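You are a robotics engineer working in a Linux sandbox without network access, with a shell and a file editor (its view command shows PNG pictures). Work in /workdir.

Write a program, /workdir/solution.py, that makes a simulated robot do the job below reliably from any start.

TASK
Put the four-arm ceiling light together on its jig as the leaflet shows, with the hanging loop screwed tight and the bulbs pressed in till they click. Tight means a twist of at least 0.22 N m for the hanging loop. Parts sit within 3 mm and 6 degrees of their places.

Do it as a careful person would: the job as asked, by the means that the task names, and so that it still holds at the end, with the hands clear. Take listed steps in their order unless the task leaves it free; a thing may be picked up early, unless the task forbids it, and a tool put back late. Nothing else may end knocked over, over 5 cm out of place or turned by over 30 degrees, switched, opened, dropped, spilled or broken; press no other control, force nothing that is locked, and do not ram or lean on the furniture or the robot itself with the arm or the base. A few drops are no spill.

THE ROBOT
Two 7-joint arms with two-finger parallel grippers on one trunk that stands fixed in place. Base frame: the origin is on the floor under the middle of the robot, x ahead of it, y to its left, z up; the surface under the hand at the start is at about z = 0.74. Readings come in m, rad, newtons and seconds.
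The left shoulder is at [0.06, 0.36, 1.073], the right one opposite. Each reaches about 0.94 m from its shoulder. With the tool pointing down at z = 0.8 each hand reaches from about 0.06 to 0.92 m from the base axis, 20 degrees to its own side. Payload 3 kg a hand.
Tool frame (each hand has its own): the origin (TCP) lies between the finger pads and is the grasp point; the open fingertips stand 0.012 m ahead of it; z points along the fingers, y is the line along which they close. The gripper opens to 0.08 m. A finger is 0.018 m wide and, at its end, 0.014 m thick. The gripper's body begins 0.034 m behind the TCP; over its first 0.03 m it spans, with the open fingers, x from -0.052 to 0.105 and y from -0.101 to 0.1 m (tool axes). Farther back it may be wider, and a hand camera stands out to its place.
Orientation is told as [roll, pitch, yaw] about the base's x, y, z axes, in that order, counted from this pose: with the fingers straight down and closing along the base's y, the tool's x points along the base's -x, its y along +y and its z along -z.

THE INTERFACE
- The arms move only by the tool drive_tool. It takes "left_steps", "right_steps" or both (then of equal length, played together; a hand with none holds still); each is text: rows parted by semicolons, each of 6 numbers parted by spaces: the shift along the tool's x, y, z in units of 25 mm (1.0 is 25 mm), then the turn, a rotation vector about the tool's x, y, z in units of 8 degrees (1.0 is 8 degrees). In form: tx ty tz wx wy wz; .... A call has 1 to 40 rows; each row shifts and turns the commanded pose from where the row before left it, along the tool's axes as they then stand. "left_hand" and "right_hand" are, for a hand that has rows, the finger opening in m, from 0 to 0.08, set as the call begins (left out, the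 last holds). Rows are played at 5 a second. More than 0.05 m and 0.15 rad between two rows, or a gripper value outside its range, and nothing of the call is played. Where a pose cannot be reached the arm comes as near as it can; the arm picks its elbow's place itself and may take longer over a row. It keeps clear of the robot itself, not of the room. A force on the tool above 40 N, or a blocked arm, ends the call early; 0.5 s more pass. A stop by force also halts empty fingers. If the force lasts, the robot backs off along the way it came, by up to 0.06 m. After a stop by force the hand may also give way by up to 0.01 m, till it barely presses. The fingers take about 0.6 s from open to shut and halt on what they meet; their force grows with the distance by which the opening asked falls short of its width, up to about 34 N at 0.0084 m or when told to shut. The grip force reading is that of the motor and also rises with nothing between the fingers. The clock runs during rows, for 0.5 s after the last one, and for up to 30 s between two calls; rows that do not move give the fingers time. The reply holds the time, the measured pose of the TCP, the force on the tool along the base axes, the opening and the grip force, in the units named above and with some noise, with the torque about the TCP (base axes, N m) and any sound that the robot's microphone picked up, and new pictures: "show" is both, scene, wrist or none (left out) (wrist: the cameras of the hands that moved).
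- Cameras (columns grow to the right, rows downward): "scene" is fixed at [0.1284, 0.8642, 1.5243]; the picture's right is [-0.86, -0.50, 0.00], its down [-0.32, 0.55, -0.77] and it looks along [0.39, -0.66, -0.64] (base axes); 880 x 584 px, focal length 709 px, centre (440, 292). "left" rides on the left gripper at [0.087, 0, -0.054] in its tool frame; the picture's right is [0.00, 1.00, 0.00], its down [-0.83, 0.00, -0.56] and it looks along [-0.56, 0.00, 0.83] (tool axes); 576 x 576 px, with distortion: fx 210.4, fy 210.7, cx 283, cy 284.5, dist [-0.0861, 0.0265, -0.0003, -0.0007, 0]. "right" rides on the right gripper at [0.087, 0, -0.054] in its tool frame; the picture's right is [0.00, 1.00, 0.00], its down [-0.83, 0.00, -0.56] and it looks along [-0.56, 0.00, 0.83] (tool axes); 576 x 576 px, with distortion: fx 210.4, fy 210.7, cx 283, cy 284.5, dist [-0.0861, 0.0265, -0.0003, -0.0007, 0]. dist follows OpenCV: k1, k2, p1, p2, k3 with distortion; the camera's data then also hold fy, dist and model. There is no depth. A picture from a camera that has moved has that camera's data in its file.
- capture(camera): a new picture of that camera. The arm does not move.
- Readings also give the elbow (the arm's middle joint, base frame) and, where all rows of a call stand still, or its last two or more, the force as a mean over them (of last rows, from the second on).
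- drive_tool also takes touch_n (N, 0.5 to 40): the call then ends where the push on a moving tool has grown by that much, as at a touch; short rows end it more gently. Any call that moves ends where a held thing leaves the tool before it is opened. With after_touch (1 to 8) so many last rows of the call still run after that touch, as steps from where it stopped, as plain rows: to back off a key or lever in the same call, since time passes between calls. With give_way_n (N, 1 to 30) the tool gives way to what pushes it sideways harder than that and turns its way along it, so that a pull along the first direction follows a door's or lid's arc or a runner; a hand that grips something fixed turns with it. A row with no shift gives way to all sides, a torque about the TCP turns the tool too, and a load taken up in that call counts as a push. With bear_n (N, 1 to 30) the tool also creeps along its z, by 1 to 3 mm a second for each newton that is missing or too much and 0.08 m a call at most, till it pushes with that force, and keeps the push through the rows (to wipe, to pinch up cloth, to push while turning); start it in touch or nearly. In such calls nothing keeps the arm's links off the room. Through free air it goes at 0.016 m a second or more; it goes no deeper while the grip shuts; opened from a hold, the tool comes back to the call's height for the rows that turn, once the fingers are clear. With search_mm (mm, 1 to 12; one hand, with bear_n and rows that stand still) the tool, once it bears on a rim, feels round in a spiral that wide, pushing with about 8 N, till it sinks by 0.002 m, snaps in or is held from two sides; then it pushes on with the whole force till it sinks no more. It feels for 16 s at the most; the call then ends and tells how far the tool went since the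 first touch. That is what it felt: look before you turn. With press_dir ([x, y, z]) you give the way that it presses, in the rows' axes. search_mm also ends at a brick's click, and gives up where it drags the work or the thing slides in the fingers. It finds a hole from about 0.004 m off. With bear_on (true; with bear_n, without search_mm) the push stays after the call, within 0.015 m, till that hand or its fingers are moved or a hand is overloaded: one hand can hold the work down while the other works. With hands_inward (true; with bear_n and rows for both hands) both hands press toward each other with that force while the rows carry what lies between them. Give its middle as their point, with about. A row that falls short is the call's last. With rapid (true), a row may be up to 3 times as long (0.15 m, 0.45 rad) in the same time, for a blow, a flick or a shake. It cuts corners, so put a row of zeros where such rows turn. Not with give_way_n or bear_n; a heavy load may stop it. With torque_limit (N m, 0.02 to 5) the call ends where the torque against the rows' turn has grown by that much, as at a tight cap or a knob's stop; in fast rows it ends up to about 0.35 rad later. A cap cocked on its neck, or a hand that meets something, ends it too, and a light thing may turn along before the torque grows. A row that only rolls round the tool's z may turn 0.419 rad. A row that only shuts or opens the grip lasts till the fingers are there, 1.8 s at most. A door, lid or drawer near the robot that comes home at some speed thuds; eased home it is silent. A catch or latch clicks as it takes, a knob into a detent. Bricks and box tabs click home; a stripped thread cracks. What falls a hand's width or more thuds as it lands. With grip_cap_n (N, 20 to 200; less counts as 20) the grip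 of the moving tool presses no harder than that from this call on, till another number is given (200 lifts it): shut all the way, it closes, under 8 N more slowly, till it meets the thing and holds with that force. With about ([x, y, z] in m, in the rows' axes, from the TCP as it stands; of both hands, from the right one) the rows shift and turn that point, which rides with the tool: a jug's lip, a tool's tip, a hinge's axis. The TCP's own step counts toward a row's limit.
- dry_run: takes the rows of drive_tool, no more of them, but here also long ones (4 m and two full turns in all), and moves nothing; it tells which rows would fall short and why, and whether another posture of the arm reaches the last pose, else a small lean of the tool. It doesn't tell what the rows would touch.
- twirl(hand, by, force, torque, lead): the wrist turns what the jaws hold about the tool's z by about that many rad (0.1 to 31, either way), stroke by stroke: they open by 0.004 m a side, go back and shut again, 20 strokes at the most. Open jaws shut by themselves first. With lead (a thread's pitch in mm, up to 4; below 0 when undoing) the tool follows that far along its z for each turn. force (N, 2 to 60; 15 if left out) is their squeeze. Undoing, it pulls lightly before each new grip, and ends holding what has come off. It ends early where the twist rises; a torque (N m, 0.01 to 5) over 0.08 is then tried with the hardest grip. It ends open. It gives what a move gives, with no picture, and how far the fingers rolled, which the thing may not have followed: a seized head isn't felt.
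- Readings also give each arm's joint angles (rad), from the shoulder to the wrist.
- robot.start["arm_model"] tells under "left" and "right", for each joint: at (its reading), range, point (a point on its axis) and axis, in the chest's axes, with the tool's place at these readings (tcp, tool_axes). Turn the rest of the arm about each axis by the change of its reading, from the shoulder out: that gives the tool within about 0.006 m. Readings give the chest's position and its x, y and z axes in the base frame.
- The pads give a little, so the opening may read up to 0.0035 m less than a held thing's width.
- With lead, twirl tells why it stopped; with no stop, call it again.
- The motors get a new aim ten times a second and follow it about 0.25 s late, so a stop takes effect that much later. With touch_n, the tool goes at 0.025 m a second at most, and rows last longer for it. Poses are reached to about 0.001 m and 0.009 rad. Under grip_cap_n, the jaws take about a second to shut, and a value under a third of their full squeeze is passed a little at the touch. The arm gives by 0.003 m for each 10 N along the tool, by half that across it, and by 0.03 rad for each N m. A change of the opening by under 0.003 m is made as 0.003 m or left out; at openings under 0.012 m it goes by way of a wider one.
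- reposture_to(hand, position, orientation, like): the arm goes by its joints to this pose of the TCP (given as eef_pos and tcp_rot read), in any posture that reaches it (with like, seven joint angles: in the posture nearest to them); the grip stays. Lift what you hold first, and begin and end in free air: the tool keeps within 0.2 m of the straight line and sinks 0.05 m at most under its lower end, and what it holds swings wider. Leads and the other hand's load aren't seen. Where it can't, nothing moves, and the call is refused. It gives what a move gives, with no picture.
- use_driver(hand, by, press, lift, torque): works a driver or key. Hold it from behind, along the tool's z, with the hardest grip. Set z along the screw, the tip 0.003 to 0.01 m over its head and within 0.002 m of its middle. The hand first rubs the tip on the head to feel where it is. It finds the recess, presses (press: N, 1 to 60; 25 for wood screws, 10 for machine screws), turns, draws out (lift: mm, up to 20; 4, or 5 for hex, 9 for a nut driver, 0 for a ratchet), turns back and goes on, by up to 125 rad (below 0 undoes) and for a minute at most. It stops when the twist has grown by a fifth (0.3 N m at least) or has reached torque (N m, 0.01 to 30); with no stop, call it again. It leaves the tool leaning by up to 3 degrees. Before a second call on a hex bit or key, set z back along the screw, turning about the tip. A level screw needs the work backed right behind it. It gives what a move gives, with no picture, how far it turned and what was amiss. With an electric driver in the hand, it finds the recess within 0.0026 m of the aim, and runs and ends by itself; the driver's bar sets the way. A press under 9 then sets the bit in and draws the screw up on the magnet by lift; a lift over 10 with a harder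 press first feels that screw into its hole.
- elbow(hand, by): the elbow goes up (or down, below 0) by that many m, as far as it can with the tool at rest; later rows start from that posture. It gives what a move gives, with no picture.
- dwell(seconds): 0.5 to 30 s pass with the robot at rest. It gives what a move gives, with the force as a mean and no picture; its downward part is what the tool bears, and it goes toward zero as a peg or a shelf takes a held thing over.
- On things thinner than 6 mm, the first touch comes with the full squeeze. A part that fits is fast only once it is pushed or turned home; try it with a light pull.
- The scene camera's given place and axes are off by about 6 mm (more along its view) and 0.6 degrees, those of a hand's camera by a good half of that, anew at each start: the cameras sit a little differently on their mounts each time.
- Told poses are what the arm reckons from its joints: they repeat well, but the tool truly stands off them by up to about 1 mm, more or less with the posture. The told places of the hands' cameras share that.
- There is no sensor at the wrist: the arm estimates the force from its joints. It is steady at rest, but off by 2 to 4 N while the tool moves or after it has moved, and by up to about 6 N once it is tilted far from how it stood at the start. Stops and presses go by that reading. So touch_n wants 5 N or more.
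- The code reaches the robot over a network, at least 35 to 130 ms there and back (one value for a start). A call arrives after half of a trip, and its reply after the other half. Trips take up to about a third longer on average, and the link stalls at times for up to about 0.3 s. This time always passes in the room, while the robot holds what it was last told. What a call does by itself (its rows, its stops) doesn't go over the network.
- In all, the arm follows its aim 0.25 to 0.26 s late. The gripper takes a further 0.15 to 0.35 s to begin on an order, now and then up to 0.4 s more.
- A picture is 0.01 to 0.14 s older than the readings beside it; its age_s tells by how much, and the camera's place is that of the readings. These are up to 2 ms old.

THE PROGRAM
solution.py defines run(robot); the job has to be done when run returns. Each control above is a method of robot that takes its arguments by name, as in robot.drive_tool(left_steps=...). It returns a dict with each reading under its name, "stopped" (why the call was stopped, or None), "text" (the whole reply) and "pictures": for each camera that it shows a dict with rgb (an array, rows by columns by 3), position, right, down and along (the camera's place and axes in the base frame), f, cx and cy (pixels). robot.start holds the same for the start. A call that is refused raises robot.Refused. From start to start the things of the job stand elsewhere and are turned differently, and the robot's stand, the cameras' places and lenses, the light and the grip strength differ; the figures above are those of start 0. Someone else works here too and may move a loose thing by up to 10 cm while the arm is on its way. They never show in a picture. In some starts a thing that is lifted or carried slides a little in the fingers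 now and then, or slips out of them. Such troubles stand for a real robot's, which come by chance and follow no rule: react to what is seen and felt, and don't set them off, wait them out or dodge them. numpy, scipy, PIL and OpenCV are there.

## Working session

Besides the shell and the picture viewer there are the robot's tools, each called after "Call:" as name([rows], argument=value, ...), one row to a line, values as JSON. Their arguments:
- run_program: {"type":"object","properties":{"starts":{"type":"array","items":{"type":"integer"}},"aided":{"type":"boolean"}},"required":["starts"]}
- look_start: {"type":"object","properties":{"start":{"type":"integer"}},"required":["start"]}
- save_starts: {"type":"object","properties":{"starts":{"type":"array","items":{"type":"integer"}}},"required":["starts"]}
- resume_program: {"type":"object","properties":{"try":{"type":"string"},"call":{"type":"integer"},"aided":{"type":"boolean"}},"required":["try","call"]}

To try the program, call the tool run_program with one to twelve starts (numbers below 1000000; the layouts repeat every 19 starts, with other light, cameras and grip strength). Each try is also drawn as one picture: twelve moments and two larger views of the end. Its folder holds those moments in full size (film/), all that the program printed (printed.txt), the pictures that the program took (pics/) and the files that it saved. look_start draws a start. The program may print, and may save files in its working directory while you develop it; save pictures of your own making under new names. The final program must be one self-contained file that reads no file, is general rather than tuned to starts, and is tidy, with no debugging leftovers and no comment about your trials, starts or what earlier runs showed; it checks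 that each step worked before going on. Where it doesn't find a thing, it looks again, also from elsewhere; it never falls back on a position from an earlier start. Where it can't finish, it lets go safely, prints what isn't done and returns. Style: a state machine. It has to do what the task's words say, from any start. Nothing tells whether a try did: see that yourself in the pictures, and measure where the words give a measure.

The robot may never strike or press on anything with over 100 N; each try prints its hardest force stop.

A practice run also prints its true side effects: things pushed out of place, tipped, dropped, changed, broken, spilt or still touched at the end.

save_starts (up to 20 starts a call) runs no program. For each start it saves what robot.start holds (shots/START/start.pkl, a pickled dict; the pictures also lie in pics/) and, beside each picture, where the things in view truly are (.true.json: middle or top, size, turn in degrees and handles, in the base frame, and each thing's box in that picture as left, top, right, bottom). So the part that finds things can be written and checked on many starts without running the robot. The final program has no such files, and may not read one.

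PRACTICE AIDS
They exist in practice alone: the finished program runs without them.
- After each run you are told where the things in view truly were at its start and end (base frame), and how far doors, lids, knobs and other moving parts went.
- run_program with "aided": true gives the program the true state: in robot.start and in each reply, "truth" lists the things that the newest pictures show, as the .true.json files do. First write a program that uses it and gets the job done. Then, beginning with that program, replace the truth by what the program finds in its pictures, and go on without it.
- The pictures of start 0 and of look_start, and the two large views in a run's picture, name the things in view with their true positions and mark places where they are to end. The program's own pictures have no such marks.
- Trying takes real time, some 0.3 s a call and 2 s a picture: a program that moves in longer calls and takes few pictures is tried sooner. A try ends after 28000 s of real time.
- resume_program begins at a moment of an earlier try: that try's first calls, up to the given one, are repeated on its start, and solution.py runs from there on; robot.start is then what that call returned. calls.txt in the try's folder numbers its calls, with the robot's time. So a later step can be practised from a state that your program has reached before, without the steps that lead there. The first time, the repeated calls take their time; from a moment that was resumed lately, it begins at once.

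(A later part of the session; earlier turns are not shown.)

```bash
cd /workdir; cat src/d_view.py src/e_fit.py
```

```text
# ---------------------------------------------------------------- pictures

def sigmoid(x):
    return 0.5 + 0.5 * np.tanh(0.5 * x)


def blur(image, sigma):
    return cv2.GaussianBlur(image, (0, 0), sigma)


def sample(image, uv, how=cv2.INTER_LINEAR):
    """The image at any array of (column, row) positions."""
    flat = uv.reshape(-1, 2)
    padded = np.zeros((len(flat) // 1024 + 1, 1024, 2), np.float32)
    padded.reshape(-1, 2)[:len(flat)] = flat
    values = cv2.remap(image, padded, None, how, borderMode=cv2.BORDER_CONSTANT)
    return values.reshape(-1, *image.shape[2:])[:len(flat)].reshape(*uv.shape[:-1], *image.shape[2:])


class View:
    """One picture of a hand camera, with the pose of the tool at that time."""

    def __init__(self, picture, tool, opening, mount):
        self.rgb = np.asarray(picture["rgb"], np.uint8)
        left, _, right = np.linalg.svd(np.array([picture[k] for k in ("right", "down", "along")]).T)
        self.told = pose(picture["position"], left @ right)
        self.focal = np.array([picture["f"], picture.get("fy", picture["f"])])
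        self.centre = np.array([picture["cx"], picture["cy"]])
        self.lens = np.array(picture.get("dist", np.zeros(5)), float)
        self.tool, self.opening = tool, opening
        self.remount(mount)

    def remount(self, mount):
        """Corrects the camera's told place by the calibration of its mount."""
        self.frame = self.told @ mount
        self.eye = self.frame[:3, 3]
        self.clear = self.past_the_hand()

    def project(self, points):
        q = (points - self.eye.astype(points.dtype)) @ self.frame[:3, :3].astype(points.dtype)
        depth = np.maximum(q[..., 2], 1e-3)
        x, y = q[..., 0] / depth, q[..., 1] / depth
        k1, k2, p1, p2, k3 = self.lens.tolist()
        r2 = np.minimum(x * x + y * y, 6)
        gain = 1 + r2 * (k1 + r2 * (k2 + r2 * k3))
        u = x * gain + 2 * p1 * x * y + p2 * (r2 + 2 * x * x)
        v = y * gain + 2 * p2 * x * y + p1 * (r2 + 2 * y * y)
        return np.stack([u * float(self.focal[0]) + float(self.centre[0]),
                         v * float(self.focal[1]) + float(self.centre[1])], -1)

    def rays(self, uv):
        camera = np.array([[self.focal[0], 0, self.centre[0]], [0, self.focal[1], self.centre[1]], [0, 0, 1]])
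        flat = cv2.undistortPointsIter(uv.reshape(-1, 1, 2).astype(float), camera, self.lens, None, None,
                                       (cv2.TERM_CRITERIA_COUNT, 25, 0))[:, 0]
        return unit(np.c_[flat, np.ones(len(flat))] @ self.frame[:3, :3].T).reshape(*uv.shape[:-1], 3)

    def past_the_hand(self):
        """Mask of the pixels that the hand itself leaves free."""
        height, width = self.rgb.shape[:2]
        edge = self.project(apply(self.tool, np.array([[0.029, y, -0.032] for y in np.linspace(-0.1, 0.1, 21)])))
        hand = np.zeros((height, width), np.uint8)
        cv2.fillPoly(hand, [np.int32(np.vstack([edge, [[2 * width, 2 * height], [-width, 2 * height]]]))], 1)
        hand[:2], hand[:, :2], hand[:, -2:] = 1, 1, 1
        for finger in self.project(apply(self.tool, finger_sections(self.opening))):
            for corners in np.concatenate([finger[:-1], finger[1:]], 1):
                cv2.fillConvexPoly(hand, cv2.convexHull(np.int32(np.round(corners))), 1)
        return 1 - cv2.dilate(hand, np.ones((3, 3)))

    def shows(self, uv):
        return sample(self.clear, uv, cv2.INTER_NEAREST) > 0

    def beside(self, things, margin=2.5 * MM):
        """Mask of the pixels that neither the hand nor one of the things covers."""
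        free = self.clear.copy()
        for thing in things:
            points = apply(thing.place, thing.shape.points)
            uv = np.rint(self.project(points)).astype(int)
            uv = uv[((uv >= 0) & (uv < free.shape[::-1])).all(1)]
            if len(uv):
                size = min(15, math.ceil(margin * self.focal[0] / np.linalg.norm(points - self.eye, axis=1).mean()))
                dots = np.zeros_like(free)
                dots[uv[:, 1], uv[:, 0]] = 1
                free &= 1 - cv2.dilate(dots, np.ones((2 * size + 1,) * 2))
        return free

    def against_bench(self):
        """Brightness, redness and yellowness of each pixel against the bare bench round it."""
        logs = np.log(blur(self.rgb.astype(np.float32), 0.7) + 6)
        red, green, blue = cv2.split(logs)
        tones = cv2.merge([(red + green) / 2, red - green, green - blue])
        small = np.ascontiguousarray(tones[2::4, 2::4])
        rows, columns = np.mgrid[2:tones.shape[0]:4, 2:tones.shape[1]:4]
        ray = self.rays(np.stack([columns, rows], -1))
        spot = self.eye + ray * ((BENCH - self.eye[2]) / np.minimum(ray[..., 2], -1e-3))[..., None]
        over = (self.clear[2::4, 2::4] > 0) & (np.abs(spot[..., 0] - 0.62) < 0.34) & (np.abs(spot[..., 1]) < 0.7)
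        wooden = over & (small[..., 1] + small[..., 2] > 0.3)
        known = small[wooden] if wooden.sum() > 50 else small.reshape(-1, 3)
        usual = np.median(known[known[:, 0] >= np.percentile(known[:, 0], 30)], 0)
        bench = np.broadcast_to(usual, small.shape)
        for _ in range(3):
            off = (small - bench) / np.float32([0.45, 0.05, 0.08])
            weight = np.exp(-0.5 * (off * off).sum(-1, keepdims=True)) * self.clear[2::4, 2::4, None]
            bench = (blur(small * weight, 7) + 0.02 * usual) / (blur(weight, 7)[..., None] + 0.02)
        return tones - cv2.resize(bench, tones.shape[1::-1])

    def colours(self):
        """How surely (0 to 255) each pixel is brass, black, pale, or of any colour but that of wood."""
        bright, red, yellow = cv2.split(self.against_bench())
        brass = sigmoid((yellow - 0.8 * red - 0.1) / 0.02)
        black = sigmoid((-bright - 0.62) / 0.08)
        grey = sigmoid((-yellow - red - 0.09) / 0.02)
        foreign = np.maximum.reduce([grey, sigmoid((red - 0.3) / 0.02), brass * sigmoid((bright + 0.9) / 0.08)])
        return np.uint8(cv2.merge([brass, black, grey * (1 - brass) * (1 - black), foreign]) * 255)


def calibrate(views):
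    """Where a hand camera truly sits on its mount, or None if the pictures do not tell.

    Specks of the bench must fall on the same spot in all views."""
    told = np.array([view.told for view in views])

    def mount_of(x):
        return pose(x[:3], turn(x[3:]))

    def on_bench(x, which, rays):
        frames = (told @ mount_of(x))[which]
        down = np.einsum("nij,nj->ni", frames[:, :3, :3], rays)
        return frames[:, :2, 3] + down[:, :2] * ((BENCH - frames[:, 2, 3]) / down[:, 2])[:, None]

    def misfit(x):
        gaps = on_bench(x, first, rays) - on_bench(x, second, partners)
        return np.r_[gaps.ravel(), 0.03 * x] / MM

    x = np.zeros(6)
    for cell, reach in ((1.5 * MM, 18), (1.0 * MM, 4)):
        first, second, rays, partners = matched_specks(views, cell, reach)
        if len(first) < 40:
            return None
        for scale in (4, 1.2, 0.4):
            x = least_squares(misfit, x, loss="cauchy", f_scale=scale, x_scale=MM).x
        for view in views:
            view.remount(mount_of(x))
    return mount_of(x) if np.median(np.abs(misfit(x))) < 0.8 else None


def matched_specks(views, cell, reach, half=8):
    """Pairs of views, with their rays (camera axes) to the same speck of the bench."""
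    grid = np.stack(np.meshgrid(np.arange(0.25, 1.0, cell), np.arange(-0.7, 0.7, cell), [BENCH], indexing="ij"), -1)
    grid = grid[:, :, 0].astype(np.float32)
    maps = []
    for view in views:
        uv = view.project(grid)
        tones = sample(view.against_bench(), uv, cv2.INTER_CUBIC)
        soft = blur(tones, 2 * MM / cell)
        steep = np.hypot(grid[..., 0] - view.eye[0], grid[..., 1] - view.eye[1]) < 1.35 * (view.eye[2] - BENCH)
        bare = steep & view.shows(uv) & view.shows(uv + [0, 15])
        bare &= (soft[..., 0] > -0.6) & (np.abs(soft[..., 1]) < 0.06) & (np.abs(soft[..., 2]) < 0.14)
        grain = blur(tones[..., 0], 1.2 * MM / cell) - blur(tones[..., 0], 4 * MM / cell)
        maps.append((grain, cv2.erode(bare.astype(np.uint8), np.ones((2 * half + 5,) * 2))))
    pairs, span = [], half + reach
    for i, (grain, bare) in enumerate(maps):
        inner = np.pad(bare[span:-span, span:-span], span)
        specks = cv2.goodFeaturesToTrack(grain, 60, 0.02, 12, mask=inner, blockSize=7)
        for c, r in ([] if specks is None else specks[:, 0].astype(int)):
            patch = grain[r - half:r + half + 1, c - half:c + half + 1]
            for j, (other, other_bare) in enumerate(maps):
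                if j == i or not other_bare[r, c]:
                    continue
                area = other[r - span:r + span + 1, c - span:c + span + 1]
                peak = sharp_peak(cv2.matchTemplate(area, patch, cv2.TM_CCOEFF_NORMED))
                if peak is not None:
                    spots = grid[r, c], grid[r, c] + np.r_[(peak - reach) * cell, 0]
                    pairs.append((i, j, *[apply(inverse(views[k].frame), p) for k, p in zip((i, j), spots)]))
    return [np.array(column) for column in zip(*pairs)] if pairs else [[]] * 4


def sharp_peak(score):
    """Row and column, to a fraction, of a match that is good and sharp in both directions."""
    r, c = np.unravel_index(score.argmax(), score.shape)
    if score[r, c] < 0.75 or min(r, c) == 0 or max(r, c) == len(score) - 1:
        return None
    s = score[r - 1:r + 2, c - 1:c + 2].astype(float)
    cross = (s[2, 2] + s[0, 0] - s[2, 0] - s[0, 2]) / 4
    bend = -np.array([[s[2, 1] + s[0, 1] - 2 * s[1, 1], cross], [cross, s[1, 2] + s[1, 0] - 2 * s[1, 1]]])
    if np.linalg.eigvalsh(bend)[0] < 0.02:
        return None
    return np.linalg.solve(bend, [(s[2, 1] - s[0, 1]) / 2, (s[1, 2] - s[1, 0]) / 2]) + [r, c]


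# ------------------------------------------------- measuring by the outline

def shifts(*vectors):
    """Ways in which a pose may be off: one row (shift, turn about the origin) for each."""
    return [np.r_[v, 0, 0, 0] for v in vectors]


def turns(pivot, *vectors):
    return [np.r_[np.cross(pivot, v), v] for v in vectors]


def moved(matrix, twist):
    pivot = matrix[:3, 3]
    return shifted(turned_about(matrix, twist[3:], pivot), twist[:3] + np.cross(twist[3:], pivot))


class Outline:
    """The lines of a shape in some views, and the edges that the pictures have near them.

    For a carried shape the pose is told in the tool frame."""

    STEP = 0.25     # pixels between the samples across a line

    def __init__(self, shape, place, views, others=(), carried=False):
        self.sights = []
        for view in views:
            carrier = view.tool if carried else np.eye(4)
            frame = carrier @ place
            away = np.linalg.norm(apply(frame, shape.middle) - view.eye)
            points, tangents = shape.outline(apply(inverse(frame), view.eye), np.clip(away / 110, MM, 3 * MM))
            points, tangents = apply(frame, points), tangents @ frame[:3, :3].T
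            seen = view.shows(view.project(points))
            for other, other_place in others:
                back = inverse(other_place)
                seen[seen] = ~other.hides(apply(back, points[seen]), apply(back, view.eye), 0.3 * MM)
            if seen.any():
                points, uv = points[seen], view.project(points[seen])
                along = unit(view.project(points + tangents[seen] * 1e-4) - uv)
                across = along[:, ::-1] * [1, -1]
                gain = np.stack([((view.project(points + axis * 1e-5) - uv) * across).sum(1) / 1e-5
                                 for axis in carrier[:3, :3].T], 1)
                lever = np.c_[gain, np.cross(apply(inverse(carrier), points), gain)]
                self.sights.append((view, uv, along, across, lever))
        self.levers = np.vstack([np.zeros((0, 6))] + [sight[-1] for sight in self.sights])

    def edges(self, reach):
        """For each sample, the strength (0 to 1) of the edges at each offset, and their exact offsets."""
        ticks = np.arange(-round(reach / self.STEP) - 3, round(reach / self.STEP) + 4) * self.STEP
        strengths, offsets = [], []
        for view, uv, along, across, _ in self.sights:
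            spots = uv[:, None] + ticks[:, None] * across[:, None]
            before, middle, after = (sample(view.rgb, spots + k * along[:, None], cv2.INTER_CUBIC).astype(np.float32)
                                     for k in (-0.9, 0, 0.9))
            colour = (before + middle + after) / 3
            rise = np.linalg.norm(colour[:, 4:] - colour[:, :-4], axis=-1)
            slant = np.linalg.norm(after - before, axis=-1)[:, 3:-3] / 1.8
            faint = 4 + 0.07 * colour.mean(-1)[:, 3:-3]
            low, top, high = rise[:, :-2], rise[:, 1:-1], rise[:, 2:]
            peak = (top >= low) & (top > high) & view.shows(spots[:, 3:-3])
            strengths.append(peak * top ** 2 / (top ** 2 + faint ** 2 + 2 * slant ** 2))
            offsets.append(ticks[3:-3] + self.STEP * peak * 0.5 * (low - high) / np.minimum(low + high - 2 * top, -1e-6))
        return np.vstack(strengths), np.vstack(offsets)

    def best_match(self, ways):
        """The amounts of the given ways of moving that bring most lines onto edges."""
        slopes = self.levers @ ways.T
        reach = float(np.clip(2.2 * np.percentile(np.linalg.norm(slopes, axis=1), 90), 2, 24))
        strength, _ = self.edges(reach)
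        rows, middle = np.arange(len(slopes)), strength.shape[1] // 2
        chance = np.random.default_rng(0)
        tries, scatter = np.zeros((1, len(ways))), 1.1
        for width in (max(reach / 6, 1.0), max(reach / 12, 0.8), 0.7, 0.6):
            wide = cv2.GaussianBlur(strength.astype(np.float32), (0, 1), width / self.STEP) * width / self.STEP * 2.5
            wide = np.pad(np.minimum(wide, 1), ((0, 0), (1, 1)))
            tries = np.repeat(tries, 600 // len(tries), 0)
            tries = tries + scatter * chance.standard_normal(tries.shape)
            columns = np.clip(np.rint(tries @ slopes.T / self.STEP) + middle + 1, 0, wide.shape[1] - 1).astype(int)
            scores = wide[rows, columns].mean(1) - 0.006 * (tries ** 2).sum(1)
            tries, scatter = tries[np.argsort(-scores)[:12]], scatter * 0.35
        return tries[0]

    def nearest_edges(self, reach):
        strength, offset = self.edges(reach)
        chosen = np.arange(len(offset)), (strength * np.exp(-0.5 * (offset / (0.6 * reach)) ** 2)).argmax(1)
        return strength[chosen], offset[chosen]

    def support(self):
        """The share of the lines that lie on an edge."""
        if len(self.levers) < 12:
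            return 0.0
        strength, offset = self.nearest_edges(1.5)
        return float(np.mean(strength * np.exp(-0.5 * (offset / 0.7) ** 2)))


def measure(shape, place, views, ways, others=(), carried=False):
    """Fits a pose to the pictures.  Returns it with the share of the outline that agrees."""
    ways, gone = np.array(ways), np.zeros(len(ways))
    for reach in (None, 2.5, 1.5, 1.5):
        outline = Outline(shape, place, views, others, carried)
        if len(outline.levers) < 12:
            return place, 0.0
        if reach is None:
            step = outline.best_match(ways)
        else:
            slopes, step = outline.levers @ ways.T, np.zeros(len(ways))
            strength, offset = outline.nearest_edges(reach)
            for _ in range(6):
                weight = strength / (1 + ((offset - slopes @ step) / (0.3 * reach)) ** 2)
                step = np.linalg.solve(slopes.T @ (slopes * weight[:, None]) + 1.5 * np.eye(len(ways)),
                                       slopes.T @ (weight * offset) - 1.5 * gone)
        place, gone = moved(place, step @ ways), gone + step
    return place, Outline(shape, place, views, others, carried).support()
```

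```bash
cd /workdir; cat src/f_find.py
```

```text
# ----------------------------------------------------------------- finding

LAYERS = np.array([3, 8, 13, 19, 26, 33, 40, 52, 66, 146]) * MM
GRID = 3 * MM


class Rest:
    """One way in which a shape rests on the bench.

    tilt: degrees by which its axis leans from the vertical.
    period: the turn about the vertical after which it looks the same (0 if it is round).
    spins: turns about the vertical that its colours alone cannot tell apart.
    lowest: the height from which its colour stands out against the bench.
    slack: how freely its height and slope may vary, as when it is propped on something."""

    def __init__(self, shape, tilt=0, period=360, spins=(0,), lowest=0.0, slack=None):
        self.shape, self.period, self.spins = shape, period * DEG, spins
        self.slack = float(tilt != 0) if slack is None else slack
        self.place = pose(rotation=turn(X * tilt * DEG))
        corner = apply(self.place, shape.points)[:, 2].min() if tilt else 0
        self.place[:3, 3] = np.r_[-apply(self.place, shape.middle)[:2], -corner]
        self.probes = self.pick_probes(LAYERS[LAYERS > lowest])

    def pick_probes(self, layers):
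        """For each of its colours, points on the layers that should have it and points that should not."""
        ticks = np.arange(-self.shape.radius - 9 * MM, self.shape.radius + 9 * MM, 2 * MM)
        points = np.stack(np.meshgrid(ticks, ticks, layers), -1).reshape(-1, 3)
        own = apply(inverse(self.place), points)
        away = self.shape.distance(own)
        plan = apply(self.place, self.shape.points[self.shape.colours != WOOD])[:, :2]
        aside = cKDTree(plan).query(points[:, :2])[0] > 3.5 * MM
        chance, probes = np.random.default_rng(0), []
        for colour in {solid.colour for solid in self.shape.solids} - {WOOD}:
            near = np.min([s.distance(own) for s in self.shape.solids if s.colour == colour], 0)
            inside = points[(near < -0.6 * MM) & (away > -8 * MM) & (away < 0)]
            outside = points[aside & (near > 4 * MM) & (near < 10 * MM)]
            probes.append((colour, *[chance.permutation(p)[:60] for p in (inside, outside)]))
        return probes

    def at(self, spot, yaw):
        return pose(np.r_[spot[:2], BENCH], turn(Z * yaw)) @ self.place

    def ways(self, place, off, slack=1.0):
        """The ways in which a pose of this rest may be wrong, if it is known to about off."""
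        middle, slack = apply(place, self.shape.middle), slack * self.slack
        ways = shifts(X * off, Y * off)
        if self.period:
            ways += turns(middle, Z * off / self.shape.radius)
        if slack:
            level_axes = [unit(np.cross(Z, place[:3, 2]))] if abs(place[2, 2]) < 0.7 else [X, Y]
            ways += shifts(Z * slack * MM) + turns(middle, *np.array(level_axes) * slack * 4 * DEG)
            ways += turns(middle, place[:3, 2] * slack * 2 * DEG) if self.shape in (ARM, LOOP) else []
        return ways


class Thing:
    """A thing of known shape where it was last seen."""

    def __init__(self, rest, place, score=0.0):
        self.rest, self.shape, self.place, self.score = rest, rest.shape, place, score
        self.failures = []      # poses of the tool at which it could not be taken
        self.set_aside = 0      # how often it has been put down elsewhere

    @property
    def middle(self):
        return apply(self.place, self.shape.middle)

    def overlaps(self, other, share):
        if np.linalg.norm(self.middle - other.middle) > self.shape.radius + other.shape.radius:
            return False
        return any(np.mean(b.shape.distance(apply(inverse(b.place) @ a.place, a.shape.points)) < 2 * MM) > share
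                   for a, b in ((self, other), (other, self)))


def agreement(views, masks, low, high, heights, cell):
    """Layer by layer over a grid: the mean colours of the views that see each point, and their weight."""
    grid = np.stack(np.meshgrid(*[np.arange(a, b, cell) for a, b in zip(low, high)], [0], indexing="ij"), -1)
    grid = grid[:, :, 0].astype(np.float32)
    for height in heights:
        grid[..., 2] = BENCH + height
        total, weights = np.zeros((*grid.shape[:2], 4), np.float32), np.zeros(grid.shape[:2], np.float32)
        for view, mask in zip(views, masks):
            bounds = np.clip((view.eye[:2, None] + [-0.6, 0.6] - np.c_[low]) / cell, 0, None).astype(int)
            area = slice(*bounds[0]), slice(*bounds[1])
            uv, offset = view.project(grid[area]), grid[area] - view.eye.astype(np.float32)
            weight = sample(mask, uv, cv2.INTER_NEAREST) / (1 + (np.einsum("ijk,ijk->ij", offset, offset) / 0.2) ** 4)
            total[area] += sample(view.colours, uv) * weight[..., None]
            weights[area] += weight
        yield total / (weights[..., None] + 0.02), weights


class Layers:
    """The colours that the views agree on over a part of the bench, apart from the known things."""

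    RIM = 48    # cells added round the grid

    def __init__(self, views, low, high, known):
        self.low = np.array(low)
        agreed, striking = [], []
        for mean, weights in agreement(views, [view.beside(known) for view in views], low, high, LAYERS, GRID):
            mean = cv2.copyMakeBorder(mean[..., :3], *[self.RIM] * 4, cv2.BORDER_REPLICATE)
            agreed.append(np.uint8(mean))
            striking.append(np.uint8(mean - 0.8 * cv2.blur(mean, (41, 41)) > 70))
        self.agreed, self.striking = (np.moveaxis(maps, -1, 0).copy() for maps in (agreed, striking))
        self.size = weights.shape

    def matches(self, rest):
        """The poses at which a resting shape suits the colours, each with its score."""
        best, best_yaw = np.zeros(self.size), np.zeros(self.size)
        for yaw in np.arange(0, rest.period, 5 * MM / rest.shape.radius) if rest.period else [0.0]:
            likely = True
            for colour, inside, _ in rest.probes:
                hits = sum(self.striking[colour, k, i:i + self.size[0], j:j + self.size[1]]
                           for k, i, j in self.steps(inside[:10], yaw))
                likely = likely & (hits >= 5)
            cells = np.nonzero(likely)
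            score = np.min([self.mean(colour, inside, cells, yaw) - 0.8 * self.mean(colour, outside, cells, yaw)
                            for colour, inside, outside in rest.probes], 0)
            best_yaw[cells] = np.where(score > best[cells], yaw, best_yaw[cells])
            best[cells] = np.maximum(best[cells], score)
        peaks = np.argwhere((best == ndimage.maximum_filter(best, 11)) & (best > 0.28))
        return [(rest.at(self.low + cell * GRID, best_yaw[tuple(cell)]), best[tuple(cell)]) for cell in peaks]

    def steps(self, points, yaw):
        across = np.rint(points @ turn(Z * yaw)[:2].T / GRID).astype(int) + self.RIM
        return np.c_[np.searchsorted(LAYERS, points[:, 2]), across]

    def mean(self, colour, points, cells, yaw):
        k, i, j = self.steps(points, yaw).T
        return self.agreed[colour, k, cells[0][:, None] + i, cells[1][:, None] + j].mean(1) / 255


def best_views(views, point, count=5):
    """The nearest views that show a point."""
    showing = [view for view in views if view.shows(view.project(point[None]))[0]]
    return sorted(showing, key=lambda view: np.linalg.norm(view.eye - point))[:count]


def around(things, middle, reach=0.2):
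    return [(t.shape, t.place) for t in things if np.linalg.norm(t.middle - middle) < reach]


def verified(thing, views, known, spins=(0,), off=3 * MM):
    """Fits a thing to the nearest views, starting from several headings.  Tells whether they show it."""
    near, others = best_views(views, thing.middle), around(known, thing.middle)

    def fitted(place, count):
        return measure(thing.shape, place, near[:count], thing.rest.ways(place, off), others)

    count = 2 if len(spins) > 2 else 4
    tries = [fitted(turned_about(thing.place, Z * spin * DEG, thing.middle), count) for spin in spins]
    thing.place, thing.score = max(tries, key=lambda fit: fit[1])
    if thing.score > 0.25:
        thing.place, thing.score = fitted(thing.place, len(near))
    return thing.score > 0.42


def find(views, wanted, low, high, known=()):
    """Looks between two corners of the bench for so many things of each shape, beside the known ones."""
    layers, found = None, []
    for rest in RESTS:
        missing = wanted.get(rest.shape, 0) - sum(thing.shape is rest.shape for thing in found)
        misses = 0
        if missing > 0 and (layers is None or found and rest.shape is LOOP):
            layers = Layers(views, low, high, [*known, *found])
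        for place, _ in sorted(layers.matches(rest) if missing > 0 else [], key=lambda match: -match[1]):
            thing, sure = Thing(rest, place), [*known, *found]
            if any(thing.overlaps(other, 0.3) for other in sure):
                continue
            if verified(thing, views, sure, rest.spins) and not any(thing.overlaps(other, 0.08) for other in sure):
                found.append(thing)
                missing -= 1
            else:
                misses += 1
            if missing == 0 or misses == 10:
                break
    return found


RESTS = [Rest(JIG, period=0.1, spins=range(0, 90, 9), lowest=45 * MM), Rest(RACK, period=90),
         Rest(SLEEVE, period=0, lowest=0.1),
         Rest(ARM), Rest(COLUMN, period=0), Rest(LOOP, 103, spins=range(0, 360, 30)), Rest(DISH, period=0),
         Rest(BULB, 90, spins=(0, 180)), Rest(TUBE, period=0, lowest=35 * MM),
         Rest(LOOP, 87, spins=range(0, 360, 30), slack=2), Rest(BULB, 90, spins=(0, 180), slack=3),
         Rest(ARM, 88), Rest(ARM, -88), Rest(COLUMN, 107.5), Rest(TUBE, 90, period=180)]
UPRIGHT = {shape: Rest(shape, period=360 * (shape in (ARM, LOOP))) for shape in (ARM, COLUMN, LOOP, DISH, TUBE, BULB)}


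def resting(shape, place):
    """The rest and pose into which a shape settles when it is let go on the bench at about this pose."""
    rest = max((rest for rest in RESTS if rest.shape is shape and rest.slack <= 1),
               key=lambda rest: 2 * rest.place[2, 2] * place[2, 2] + (shape is ARM) * rest.place[2, 1] * place[2, 1]
               - rest.place[2, 2] ** 2)
    axis = 0 if rest.place[2, 2] > 0.7 else 2
    return rest, rest.at(apply(place, shape.middle), heading(place[:3, axis]) - heading(rest.place[:3, axis]))
```

```bash
cd /workdir; cat src/g_hand.py src/h_space.py
```

```text
# ------------------------------------------------------------------- hands

class Chain:
    """The kinematics of one arm, for many postures at once."""

    def __init__(self, model, chest):
        self.rest, self.limits = np.array(model["at"]), np.array(model["range"])
        self.points, self.axes = np.array(model["point"]) + chest, unit(np.array(model["axis"]))
        self.mirror = -np.sign(self.axes[0, 2])
        self.tool = pose(model["tcp"] + chest, Rotation.from_matrix(np.transpose(model["tool_axes"])).as_matrix())

    def forward(self, angles):
        """Tool poses, and the points and axes of the joints."""
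        frames = np.tile(np.eye(4), (len(angles), 1, 1))
        points, axes = [], []
        for point, axis, by in zip(self.points, self.axes, (angles - self.rest).T):
            points.append(frames[:, :3, :3] @ point + frames[:, :3, 3])
            axes.append(frames[:, :3, :3] @ axis)
            joint = np.tile(np.eye(4), (len(angles), 1, 1))
            joint[:, :3, :3] = Rotation.from_rotvec(by[:, None] * axis).as_matrix()
            joint[:, :3, 3] = point - joint[:, :3, :3] @ point
            frames = frames @ joint
        return frames @ self.tool, np.stack(points, 1), np.stack(axes, 1)

    def solve(self, tools):
        """Postures with the elbow up for tool poses, and how far each stays from the joints' limits."""
        tools = np.reshape(tools, (-1, 4, 4))
        wrists = tools[:, :3, 3] - 0.2 * tools[:, :3, 2] - self.points[0]
        angles = np.tile([0.0, 0.4, 0.0, 2.0, 0.0, 0.9, 0.0], (len(tools), 1))
        angles[:, 0] = -self.mirror * np.arctan2(wrists[:, 1], wrists[:, 0])
        angles[:, 6] = angles[:, 0] + self.mirror * np.arctan2(-tools[:, 0, 1], tools[:, 1, 1])
        for _ in range(22):
            reached, points, axes = self.forward(angles)
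            turning = Rotation.from_matrix(tools[:, :3, :3] @ reached[:, :3, :3].transpose(0, 2, 1)).as_rotvec()
            error = np.c_[tools[:, :3, 3] - reached[:, :3, 3], 0.3 * turning]
            slopes = np.concatenate([np.cross(axes, reached[:, None, :3, 3] - points), 0.3 * axes], 2)
            slopes[:, 2] = 0
            step = np.linalg.solve(slopes @ slopes.transpose(0, 2, 1) + 2e-4 * np.eye(7), slopes @ error[..., None])
            angles += np.clip(step[..., 0], -0.4, 0.4)
            angles[:, :6] = np.clip(angles[:, :6], *self.limits[:6].T)
        middle = self.limits[6].mean()
        angles[:, 6] = middle + wrap(angles[:, 6] - middle)
        leeway = np.minimum(angles - self.limits[:, 0], self.limits[:, 1] - angles)
        leeway[:, [3, 5]] = np.minimum(leeway[:, [3, 5]], angles[:, [3, 5]] - [0.5, 0.1])    # straight elbow, wrist
        return angles, np.where(np.linalg.norm(error, axis=1) < MM, leeway.min(1), -1.0)


def between(start, end, share):
    swing = turn_vector(end[:3, :3] @ start[:3, :3].T)
    return pose(start[:3, 3] + share * (end[:3, 3] - start[:3, 3]), turn(share * swing) @ start[:3, :3])


def stepped(path, stride, swing):
    """The poses along a path, no farther apart than stride and swing."""
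    poses = [path[0]]
    for start, end in zip(path, path[1:]):
        change = inverse(start) @ end
        count = max(np.linalg.norm(change[:3, 3]) / stride, np.linalg.norm(turn_vector(change[:3, :3])) / swing)
        count = max(1, math.ceil(count - 1e-6))
        poses += [between(start, end, (k + 1) / count) for k in range(count)]
    return poses


def nearest_on(poses, tool):
    """The pose of a path that lies nearest to the tool."""
    fine = stepped(poses, 0.2 * MM, 1.0)
    return min(fine, key=lambda each: np.linalg.norm((each - tool)[:3, 3]))


def rows_of(poses):
    changes = [inverse(start) @ end for start, end in zip(poses, poses[1:])]
    rows = [np.r_[c[:3, 3] / (25 * MM), turn_vector(c[:3, :3]) / (8 * DEG)] for c in changes]
    return "; ".join(" ".join(f"{value:.5f}" for value in row) for row in rows)


class Hand:
    """One arm with its gripper and camera."""

    def __init__(self, robot, side):
        self.robot, self.side = robot, side
        self.chain = Chain(robot.start["arm_model"][side], np.array(robot.start["chest position"]))
        self.mount = np.eye(4)
        self.heard_click = False
        self.outward = 1 if side == "left" else -1
        self.parking = self.mirrored(0.30, 0.60, 1.15)
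        self.read(robot.start)
        self.aim = self.tool

    def mirrored(self, x, y, z, yaw=0, pitch=0):
        """A pose that is told for the left hand (in degrees), for this hand."""
        return pose([x, y * self.outward, z], tool_rotation(yaw * DEG * self.outward, pitch * DEG))

    @property
    def parked(self):
        return apart(self.tool[:3, 3], self.parking[:3, 3]) < 0.03

    def read(self, reply):
        def reading(name):
            return np.array(reply[f"{self.side}_{name}"], float)

        roll, pitch, yaw = reading("tcp_rot")
        self.tool = pose(reading("eef_pos"), tool_rotation(yaw, pitch, roll))
        self.angles, self.width = reading("joint angles"), float(reading("width"))
        self.force = reading("mean force" if f"{self.side}_mean force" in reply else "wrist_force")
        self.torque = reading("torque")
        self.reply = reply
        self.heard_click = self.heard_click or "heard: snap" in reply["text"]
        self.stopped = reply["stopped"] or ("out of reach" if "hand out of reach" in reply["text"] else "")
        return reply

    def drive(self, path, stride=0.04, swing=0.13, opening=None, rest=0, **options):
        """Moves through the poses, then rests for some rows.  Tells whether it got to the end."""
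        poses = stepped([self.aim, *path], stride, swing)
        poses += poses[-1:] * rest
        if opening is not None:
            options[f"{self.side}_hand"] = float(np.clip(opening, 0, 0.08))
        for first in range(0, len(poses) - 1, 40):
            self.read(self.robot.drive_tool(**{f"{self.side}_steps": rows_of(poses[first:first + 41])}, **options))
            if self.stopped:
                self.aim = nearest_on(poses, self.tool) if "on the row's line" in self.stopped else self.tool
                return False
        self.aim = poses[-1]
        return True

    def rise(self, by, **options):
        return self.drive([shifted(self.aim, Z * by)], stride=0.012, **options)

    def lower(self, tool, touch=7):
        """Goes slowly to a pose, or till it touches something.  Tells how far above the pose it is."""
        self.drive([tool], stride=0.004, rest=1, touch_n=touch)
        return self.tool[2, 3] - tool[2, 3]

    def grip(self, opening):
        self.drive([], rest=1, opening=opening)

    def spin(self, angle, swing, **options):
        """Turns about the tool's own axis."""
        return self.drive([self.aim @ pose(rotation=turn(Z * angle * k / 3)) for k in (1, 2, 3)], swing=swing, **options)

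    def straighten(self):
        """Takes up the usual posture, if the arm has left it.  The hand must be in free air."""
        (angles,), (leeway,) = self.chain.solve([self.tool])
        if leeway > 0 and np.abs(angles - self.angles).max() > 0.6:
            try:
                self.read(self.robot.reposture_to(hand=self.side, position=self.tool[:3, 3].tolist(), like=angles.tolist(),
                                                  orientation=list(self.reply[f"{self.side}_tcp_rot"])))
            except self.robot.Refused:
                return
            self.aim = self.tool

    def settle(self):
        """Corrects the reckoned aim by where the tool has come to rest in free air."""
        self.aim = pose(self.tool[:3, 3], between(self.aim, self.tool, 0.4)[:3, :3])

    def look(self):
        self.drive([], rest=2, show="wrist")
        self.settle()
        return View(self.reply["pictures"][self.side], self.tool, self.width, self.mount)


# -------------------------------------------------------------- free space

CELL = 2 * MM
MAP_LOW, MAP_HIGH = np.array([0.28, -0.92]), np.array([1.12, 0.92])
MARGINS = np.array([0, 2, 4, 6, 10, 16, 24]) * MM
CARD_SLOPE = 2.4    # a leaflet leans back: its rise for each unit behind its foot


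def disc(radius):
    return cv2.getStructuringElement(cv2.MORPH_ELLIPSE, (2 * radius + 1,) * 2)


def cells_of(points):
    """Indices into the flattened maps of the bench."""
    rows, columns = np.rint((MAP_HIGH - MAP_LOW) / CELL).astype(int)
    i = np.clip((points[..., 0] - MAP_LOW[0]) / CELL + 0.5, 0, rows - 1).astype(np.int32)
    return i * columns + np.clip((points[..., 1] - MAP_LOW[1]) / CELL + 0.5, 0, columns - 1).astype(np.int32)


def map_clutter(views, known):
    """Two maps of the bench: the heights of the things of unknown shape, and where the bench is bare."""
    def layers(things, heights):
        masks = [view.beside(things) for view in views]
        return agreement(views, masks, MAP_LOW, MAP_HIGH - CELL, heights, 2 * CELL)

    def opened(mask):
        return cv2.morphologyEx(np.uint8(mask), cv2.MORPH_OPEN, np.ones((3, 3))) > 0

    _, in_view = next(layers([], [0.0]))
    ground, _ = next(layers(known, [4 * MM]))
    standing = opened((ground[..., 3] > 65) | (in_view < 0.1))
    bare = ~standing & (cv2.blur(ground[..., BLACK], (5, 5)) < 100)
    across = MAP_LOW[1] + np.arange(bare.shape[1]) * 2 * CELL
    bare &= (across < max(thing.middle[1] for thing in known)) & (across > min(thing.middle[1] for thing in known))
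    top = np.zeros(standing.shape, np.float32)
    heights = np.array([4, 14, 24, 34, 46, 60, 80, 100, 120, 140, 165, 190, 220, 250, 280, 300]) * MM
    for (mean, weights), above in zip(layers(known, heights[:-1]), heights[1:]):
        foreign = np.where(weights < 0.1, 255, mean[..., 3])
        standing = opened(standing & (foreign > 100))
        top[standing & (foreign > 170)] = above
    top = cv2.morphologyEx(top, cv2.MORPH_OPEN, np.ones((3, 3)))
    _, _, boxes, _ = cv2.connectedComponentsWithStats(np.uint8(opened(ground[..., 3] > 120))[:180])
    for column, row, wide, deep, _ in boxes[1:]:
        if wide * 2 * CELL > 0.25 and deep * 2 * CELL > 0.04 and row > 25:
            area = slice(row - 2, None), slice(column, column + wide)
            card = ground[area][..., 3] > 120
            foot = ndimage.grey_opening(np.pad(opened(card).argmax(0), 20, constant_values=len(card)), 21)[20:-20]
            behind = (np.arange(len(card))[:, None] - foot + 0.5) * 2 * CELL
            top[area] = np.clip(behind * CARD_SLOPE, 0, heights[-1])
    top[0] = 0
    top = cv2.dilate(top, np.ones((3, 3)))
    return [np.kron(coarse, np.ones((2, 2), coarse.dtype)) for coarse in (top, bare)]


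def box_points(low, high, step):
    return Block(WOOD, low, high).surface(step * MM).astype(np.float32)


def ball_points(radius, count):
    height = np.linspace(-1, 1, count)
    angle = np.arange(count) * math.pi * (3 - math.sqrt(5))
    ring = np.sqrt(1 - height ** 2)
    return radius * np.c_[ring * np.cos(angle), ring * np.sin(angle), height]


@functools.lru_cache
def finger_points(opening):
    """Points on the surface of both fingers, in the tool frame."""
    sections = finger_sections(opening)
    weights = [[(1 - a) * (1 - b), (1 - a) * b, a * b, a * (1 - b)]
               for a in np.linspace(0, 1, 6) for b in np.linspace(0, 1, 5)]
    rim = np.array([w for w in weights if min(w) == 0])
    shares = np.linspace(0, 1, 5)[1:, None, None, None, None]
    slices = (sections[:, :-1] * (1 - shares) + sections[:, 1:] * shares).reshape(-1, 4, 3)
    return np.vstack([*(weights @ sections[:, 0]), *(rim @ slices)]).astype(np.float32)


HAND_POINTS = np.vstack([
    box_points((-21, -102, -70), (21, 102, -34), 6),        # the gripper's body
    box_points((-24, -101, -160), (24, 101, -70), 10),
    box_points((-26, -50, -65), (26, 50, -36), 8),
    box_points((-32, -40, -105), (32, 40, -65), 10),
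    box_points((-54, -18, -84), (-26, 18, -44), 7),         # its plug
    box_points((32, -8, -98), (76, 8, -70), 7),             # the camera's bracket
    box_points((76, -15, -85), (114, 15, -48), 7),          # the camera
    *[circle(48 * MM, -depth * MM, 12 * MM)[0].astype(np.float32) for depth in range(104, 200, 12)]])
LINK_POINTS = ball_points(48 * MM, 40).astype(np.float32)


class Terrain:
    """A map of heights.  What is clear of it can also be lifted straight up."""

    def __init__(self, clutter, things):
        top = np.where(clutter > 0, BENCH + clutter, 0).astype(np.float32)
        for thing in things:
            points = apply(thing.place, thing.shape.points)
            np.maximum.at(top.reshape(-1), cells_of(points), points[:, 2])
        top = cv2.morphologyEx(top, cv2.MORPH_CLOSE, np.ones((3, 3)))
        self.top = top
        self.grown = [cv2.dilate(top, disc(round(margin / CELL))).ravel() + np.float32(margin) for margin in MARGINS]

    def room(self, points):
        """The margin that each set of points keeps from everything on the bench; below 0 if none."""
        cells, heights = cells_of(points), points[..., 2]
        room, going = np.full(len(points), -1.0), np.arange(len(points))
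        for margin, top in zip(MARGINS, self.grown):
            going = going[(heights[going] > top[cells[going]]).all(1)]
            room[going] = margin
        return room


def carried(tools, points):
    """Points of the tool frame at many poses of the tool."""
    tools = tools.astype(np.float32)
    return points.astype(np.float32) @ tools[:, :3, :3].transpose(0, 2, 1) + tools[:, None, :3, 3]


def tightness(room):
    return np.where(room < 0, np.inf, (6 * MM / (room + 2 * MM)) ** 2)


def crowding(tools, terrain, near=None, seats=None):
    """How little room the hand has at each pose.

    near: the fingers and their load, in the tool frame.
    seats: for each pose, the spot on the light round which the parts are made to pass the hand."""
    cost = np.where(tools[:, 2, 2] < -math.cos(66 * DEG), 0.0, np.inf)
    for which in np.array_split(np.arange(len(tools)), len(tools) // 200 + 1):
        if near is not None:
            cost[which] += tightness(terrain.room(carried(tools[which], near)))
        which = which[cost[which] < np.inf]
        body = carried(tools[which], HAND_POINTS)
        if seats is not None:
            body[np.linalg.norm(body[..., :2] - seats[which, None, :2].astype(np.float32), axis=-1) < 36 * MM, 2] = 9
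        cost[which] += np.where(body[..., 2].min(1) > BENCH + 4 * MM, 2 * tightness(terrain.room(body)), np.inf)
    return cost


def strain(chain, tools, terrain, costs):
    """Adds to the costs of poses how near the joints come to their limits and the links to the bench."""
    going, total = np.flatnonzero(costs < np.inf), np.full(len(tools), np.inf)
    if len(going):
        angles, leeway = chain.solve(tools[going])
        _, joints, _ = chain.forward(angles)
        flange, wrist, elbow = tools[going, :3, 3] - 0.2 * tools[going, :3, 2], joints[:, 5], joints[:, 3]
        middles = np.stack([flange, *[wrist + (elbow - wrist) * k / 5 for k in range(4)]], 1)
        links = (middles[:, :, None].astype(np.float32) + LINK_POINTS).reshape(len(going), -1, 3)
        clear = (leeway > 0.06) & (terrain.room(links) == MARGINS[-1]) & (links[..., 2].min(1) > BENCH + 0.03)
        total[going[clear]] = costs[going[clear]] + (0.15 / leeway[clear]) ** 2
    return total


def route(chain, start, end, terrain, near):
    """Poses that lead up from start, across as low as is safe, and down to end; or None."""
    floor = max(min(start[2, 3], end[2, 3]), BENCH + 0.07)
    heights = np.arange(floor, max(floor + 0.01, BENCH + 0.43), 0.035)
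    ends = [pose(np.r_[tool[:2, 3], max(height, tool[2, 3])], tool[:3, :3]) for tool in (start, end) for height in heights]
    angles, leeway = (each.reshape(2, len(heights), -1) for each in chain.solve(ends))
    best, best_cost = None, np.inf
    for k, height in enumerate(heights):
        tops = [max(np.flatnonzero(np.cumprod(leeway[side, :k + 1, 0] > 0.06)), default=0) for side in (0, 1)]
        first, last = angles[0, tops[0]], angles[1, tops[1]]
        middle = chain.forward((first + last)[None] / 2)[0][0]
        middle[2, 3] = max(middle[2, 3], height)
        for pull in (0, 0.15):
            via, via_leeway = chain.solve([shifted(middle, -pull * level(heading(middle[:3, 3] - chain.points[0])))])
            if via_leeway[0] < 0.06:
                continue
            postures = np.vstack([np.linspace(a, b, math.ceil(np.abs(b - a) @ JOINT_STEPS) + 2)
                                  for a, b in ((first, via[0]), (via[0], last))])
            path = chain.forward(postures)[0]
            cost = strain(chain, path, terrain, crowding(path, terrain, near)).max() + 1.5 * (height - floor) + 2 * pull
            if carried(path, near)[..., 2].min() > BENCH + 0.015 and cost < best_cost:
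                best, best_cost = [ends[tops[0]], *path[1:-1], ends[len(heights) + tops[1]], end], cost
        if best_cost < 1.5 * (height - floor) + 0.45:
            break
    return best


JOINT_STEPS = np.array([22, 18, 0, 14, 7, 7, 7])    # poses on a route for each rad of a joint
```

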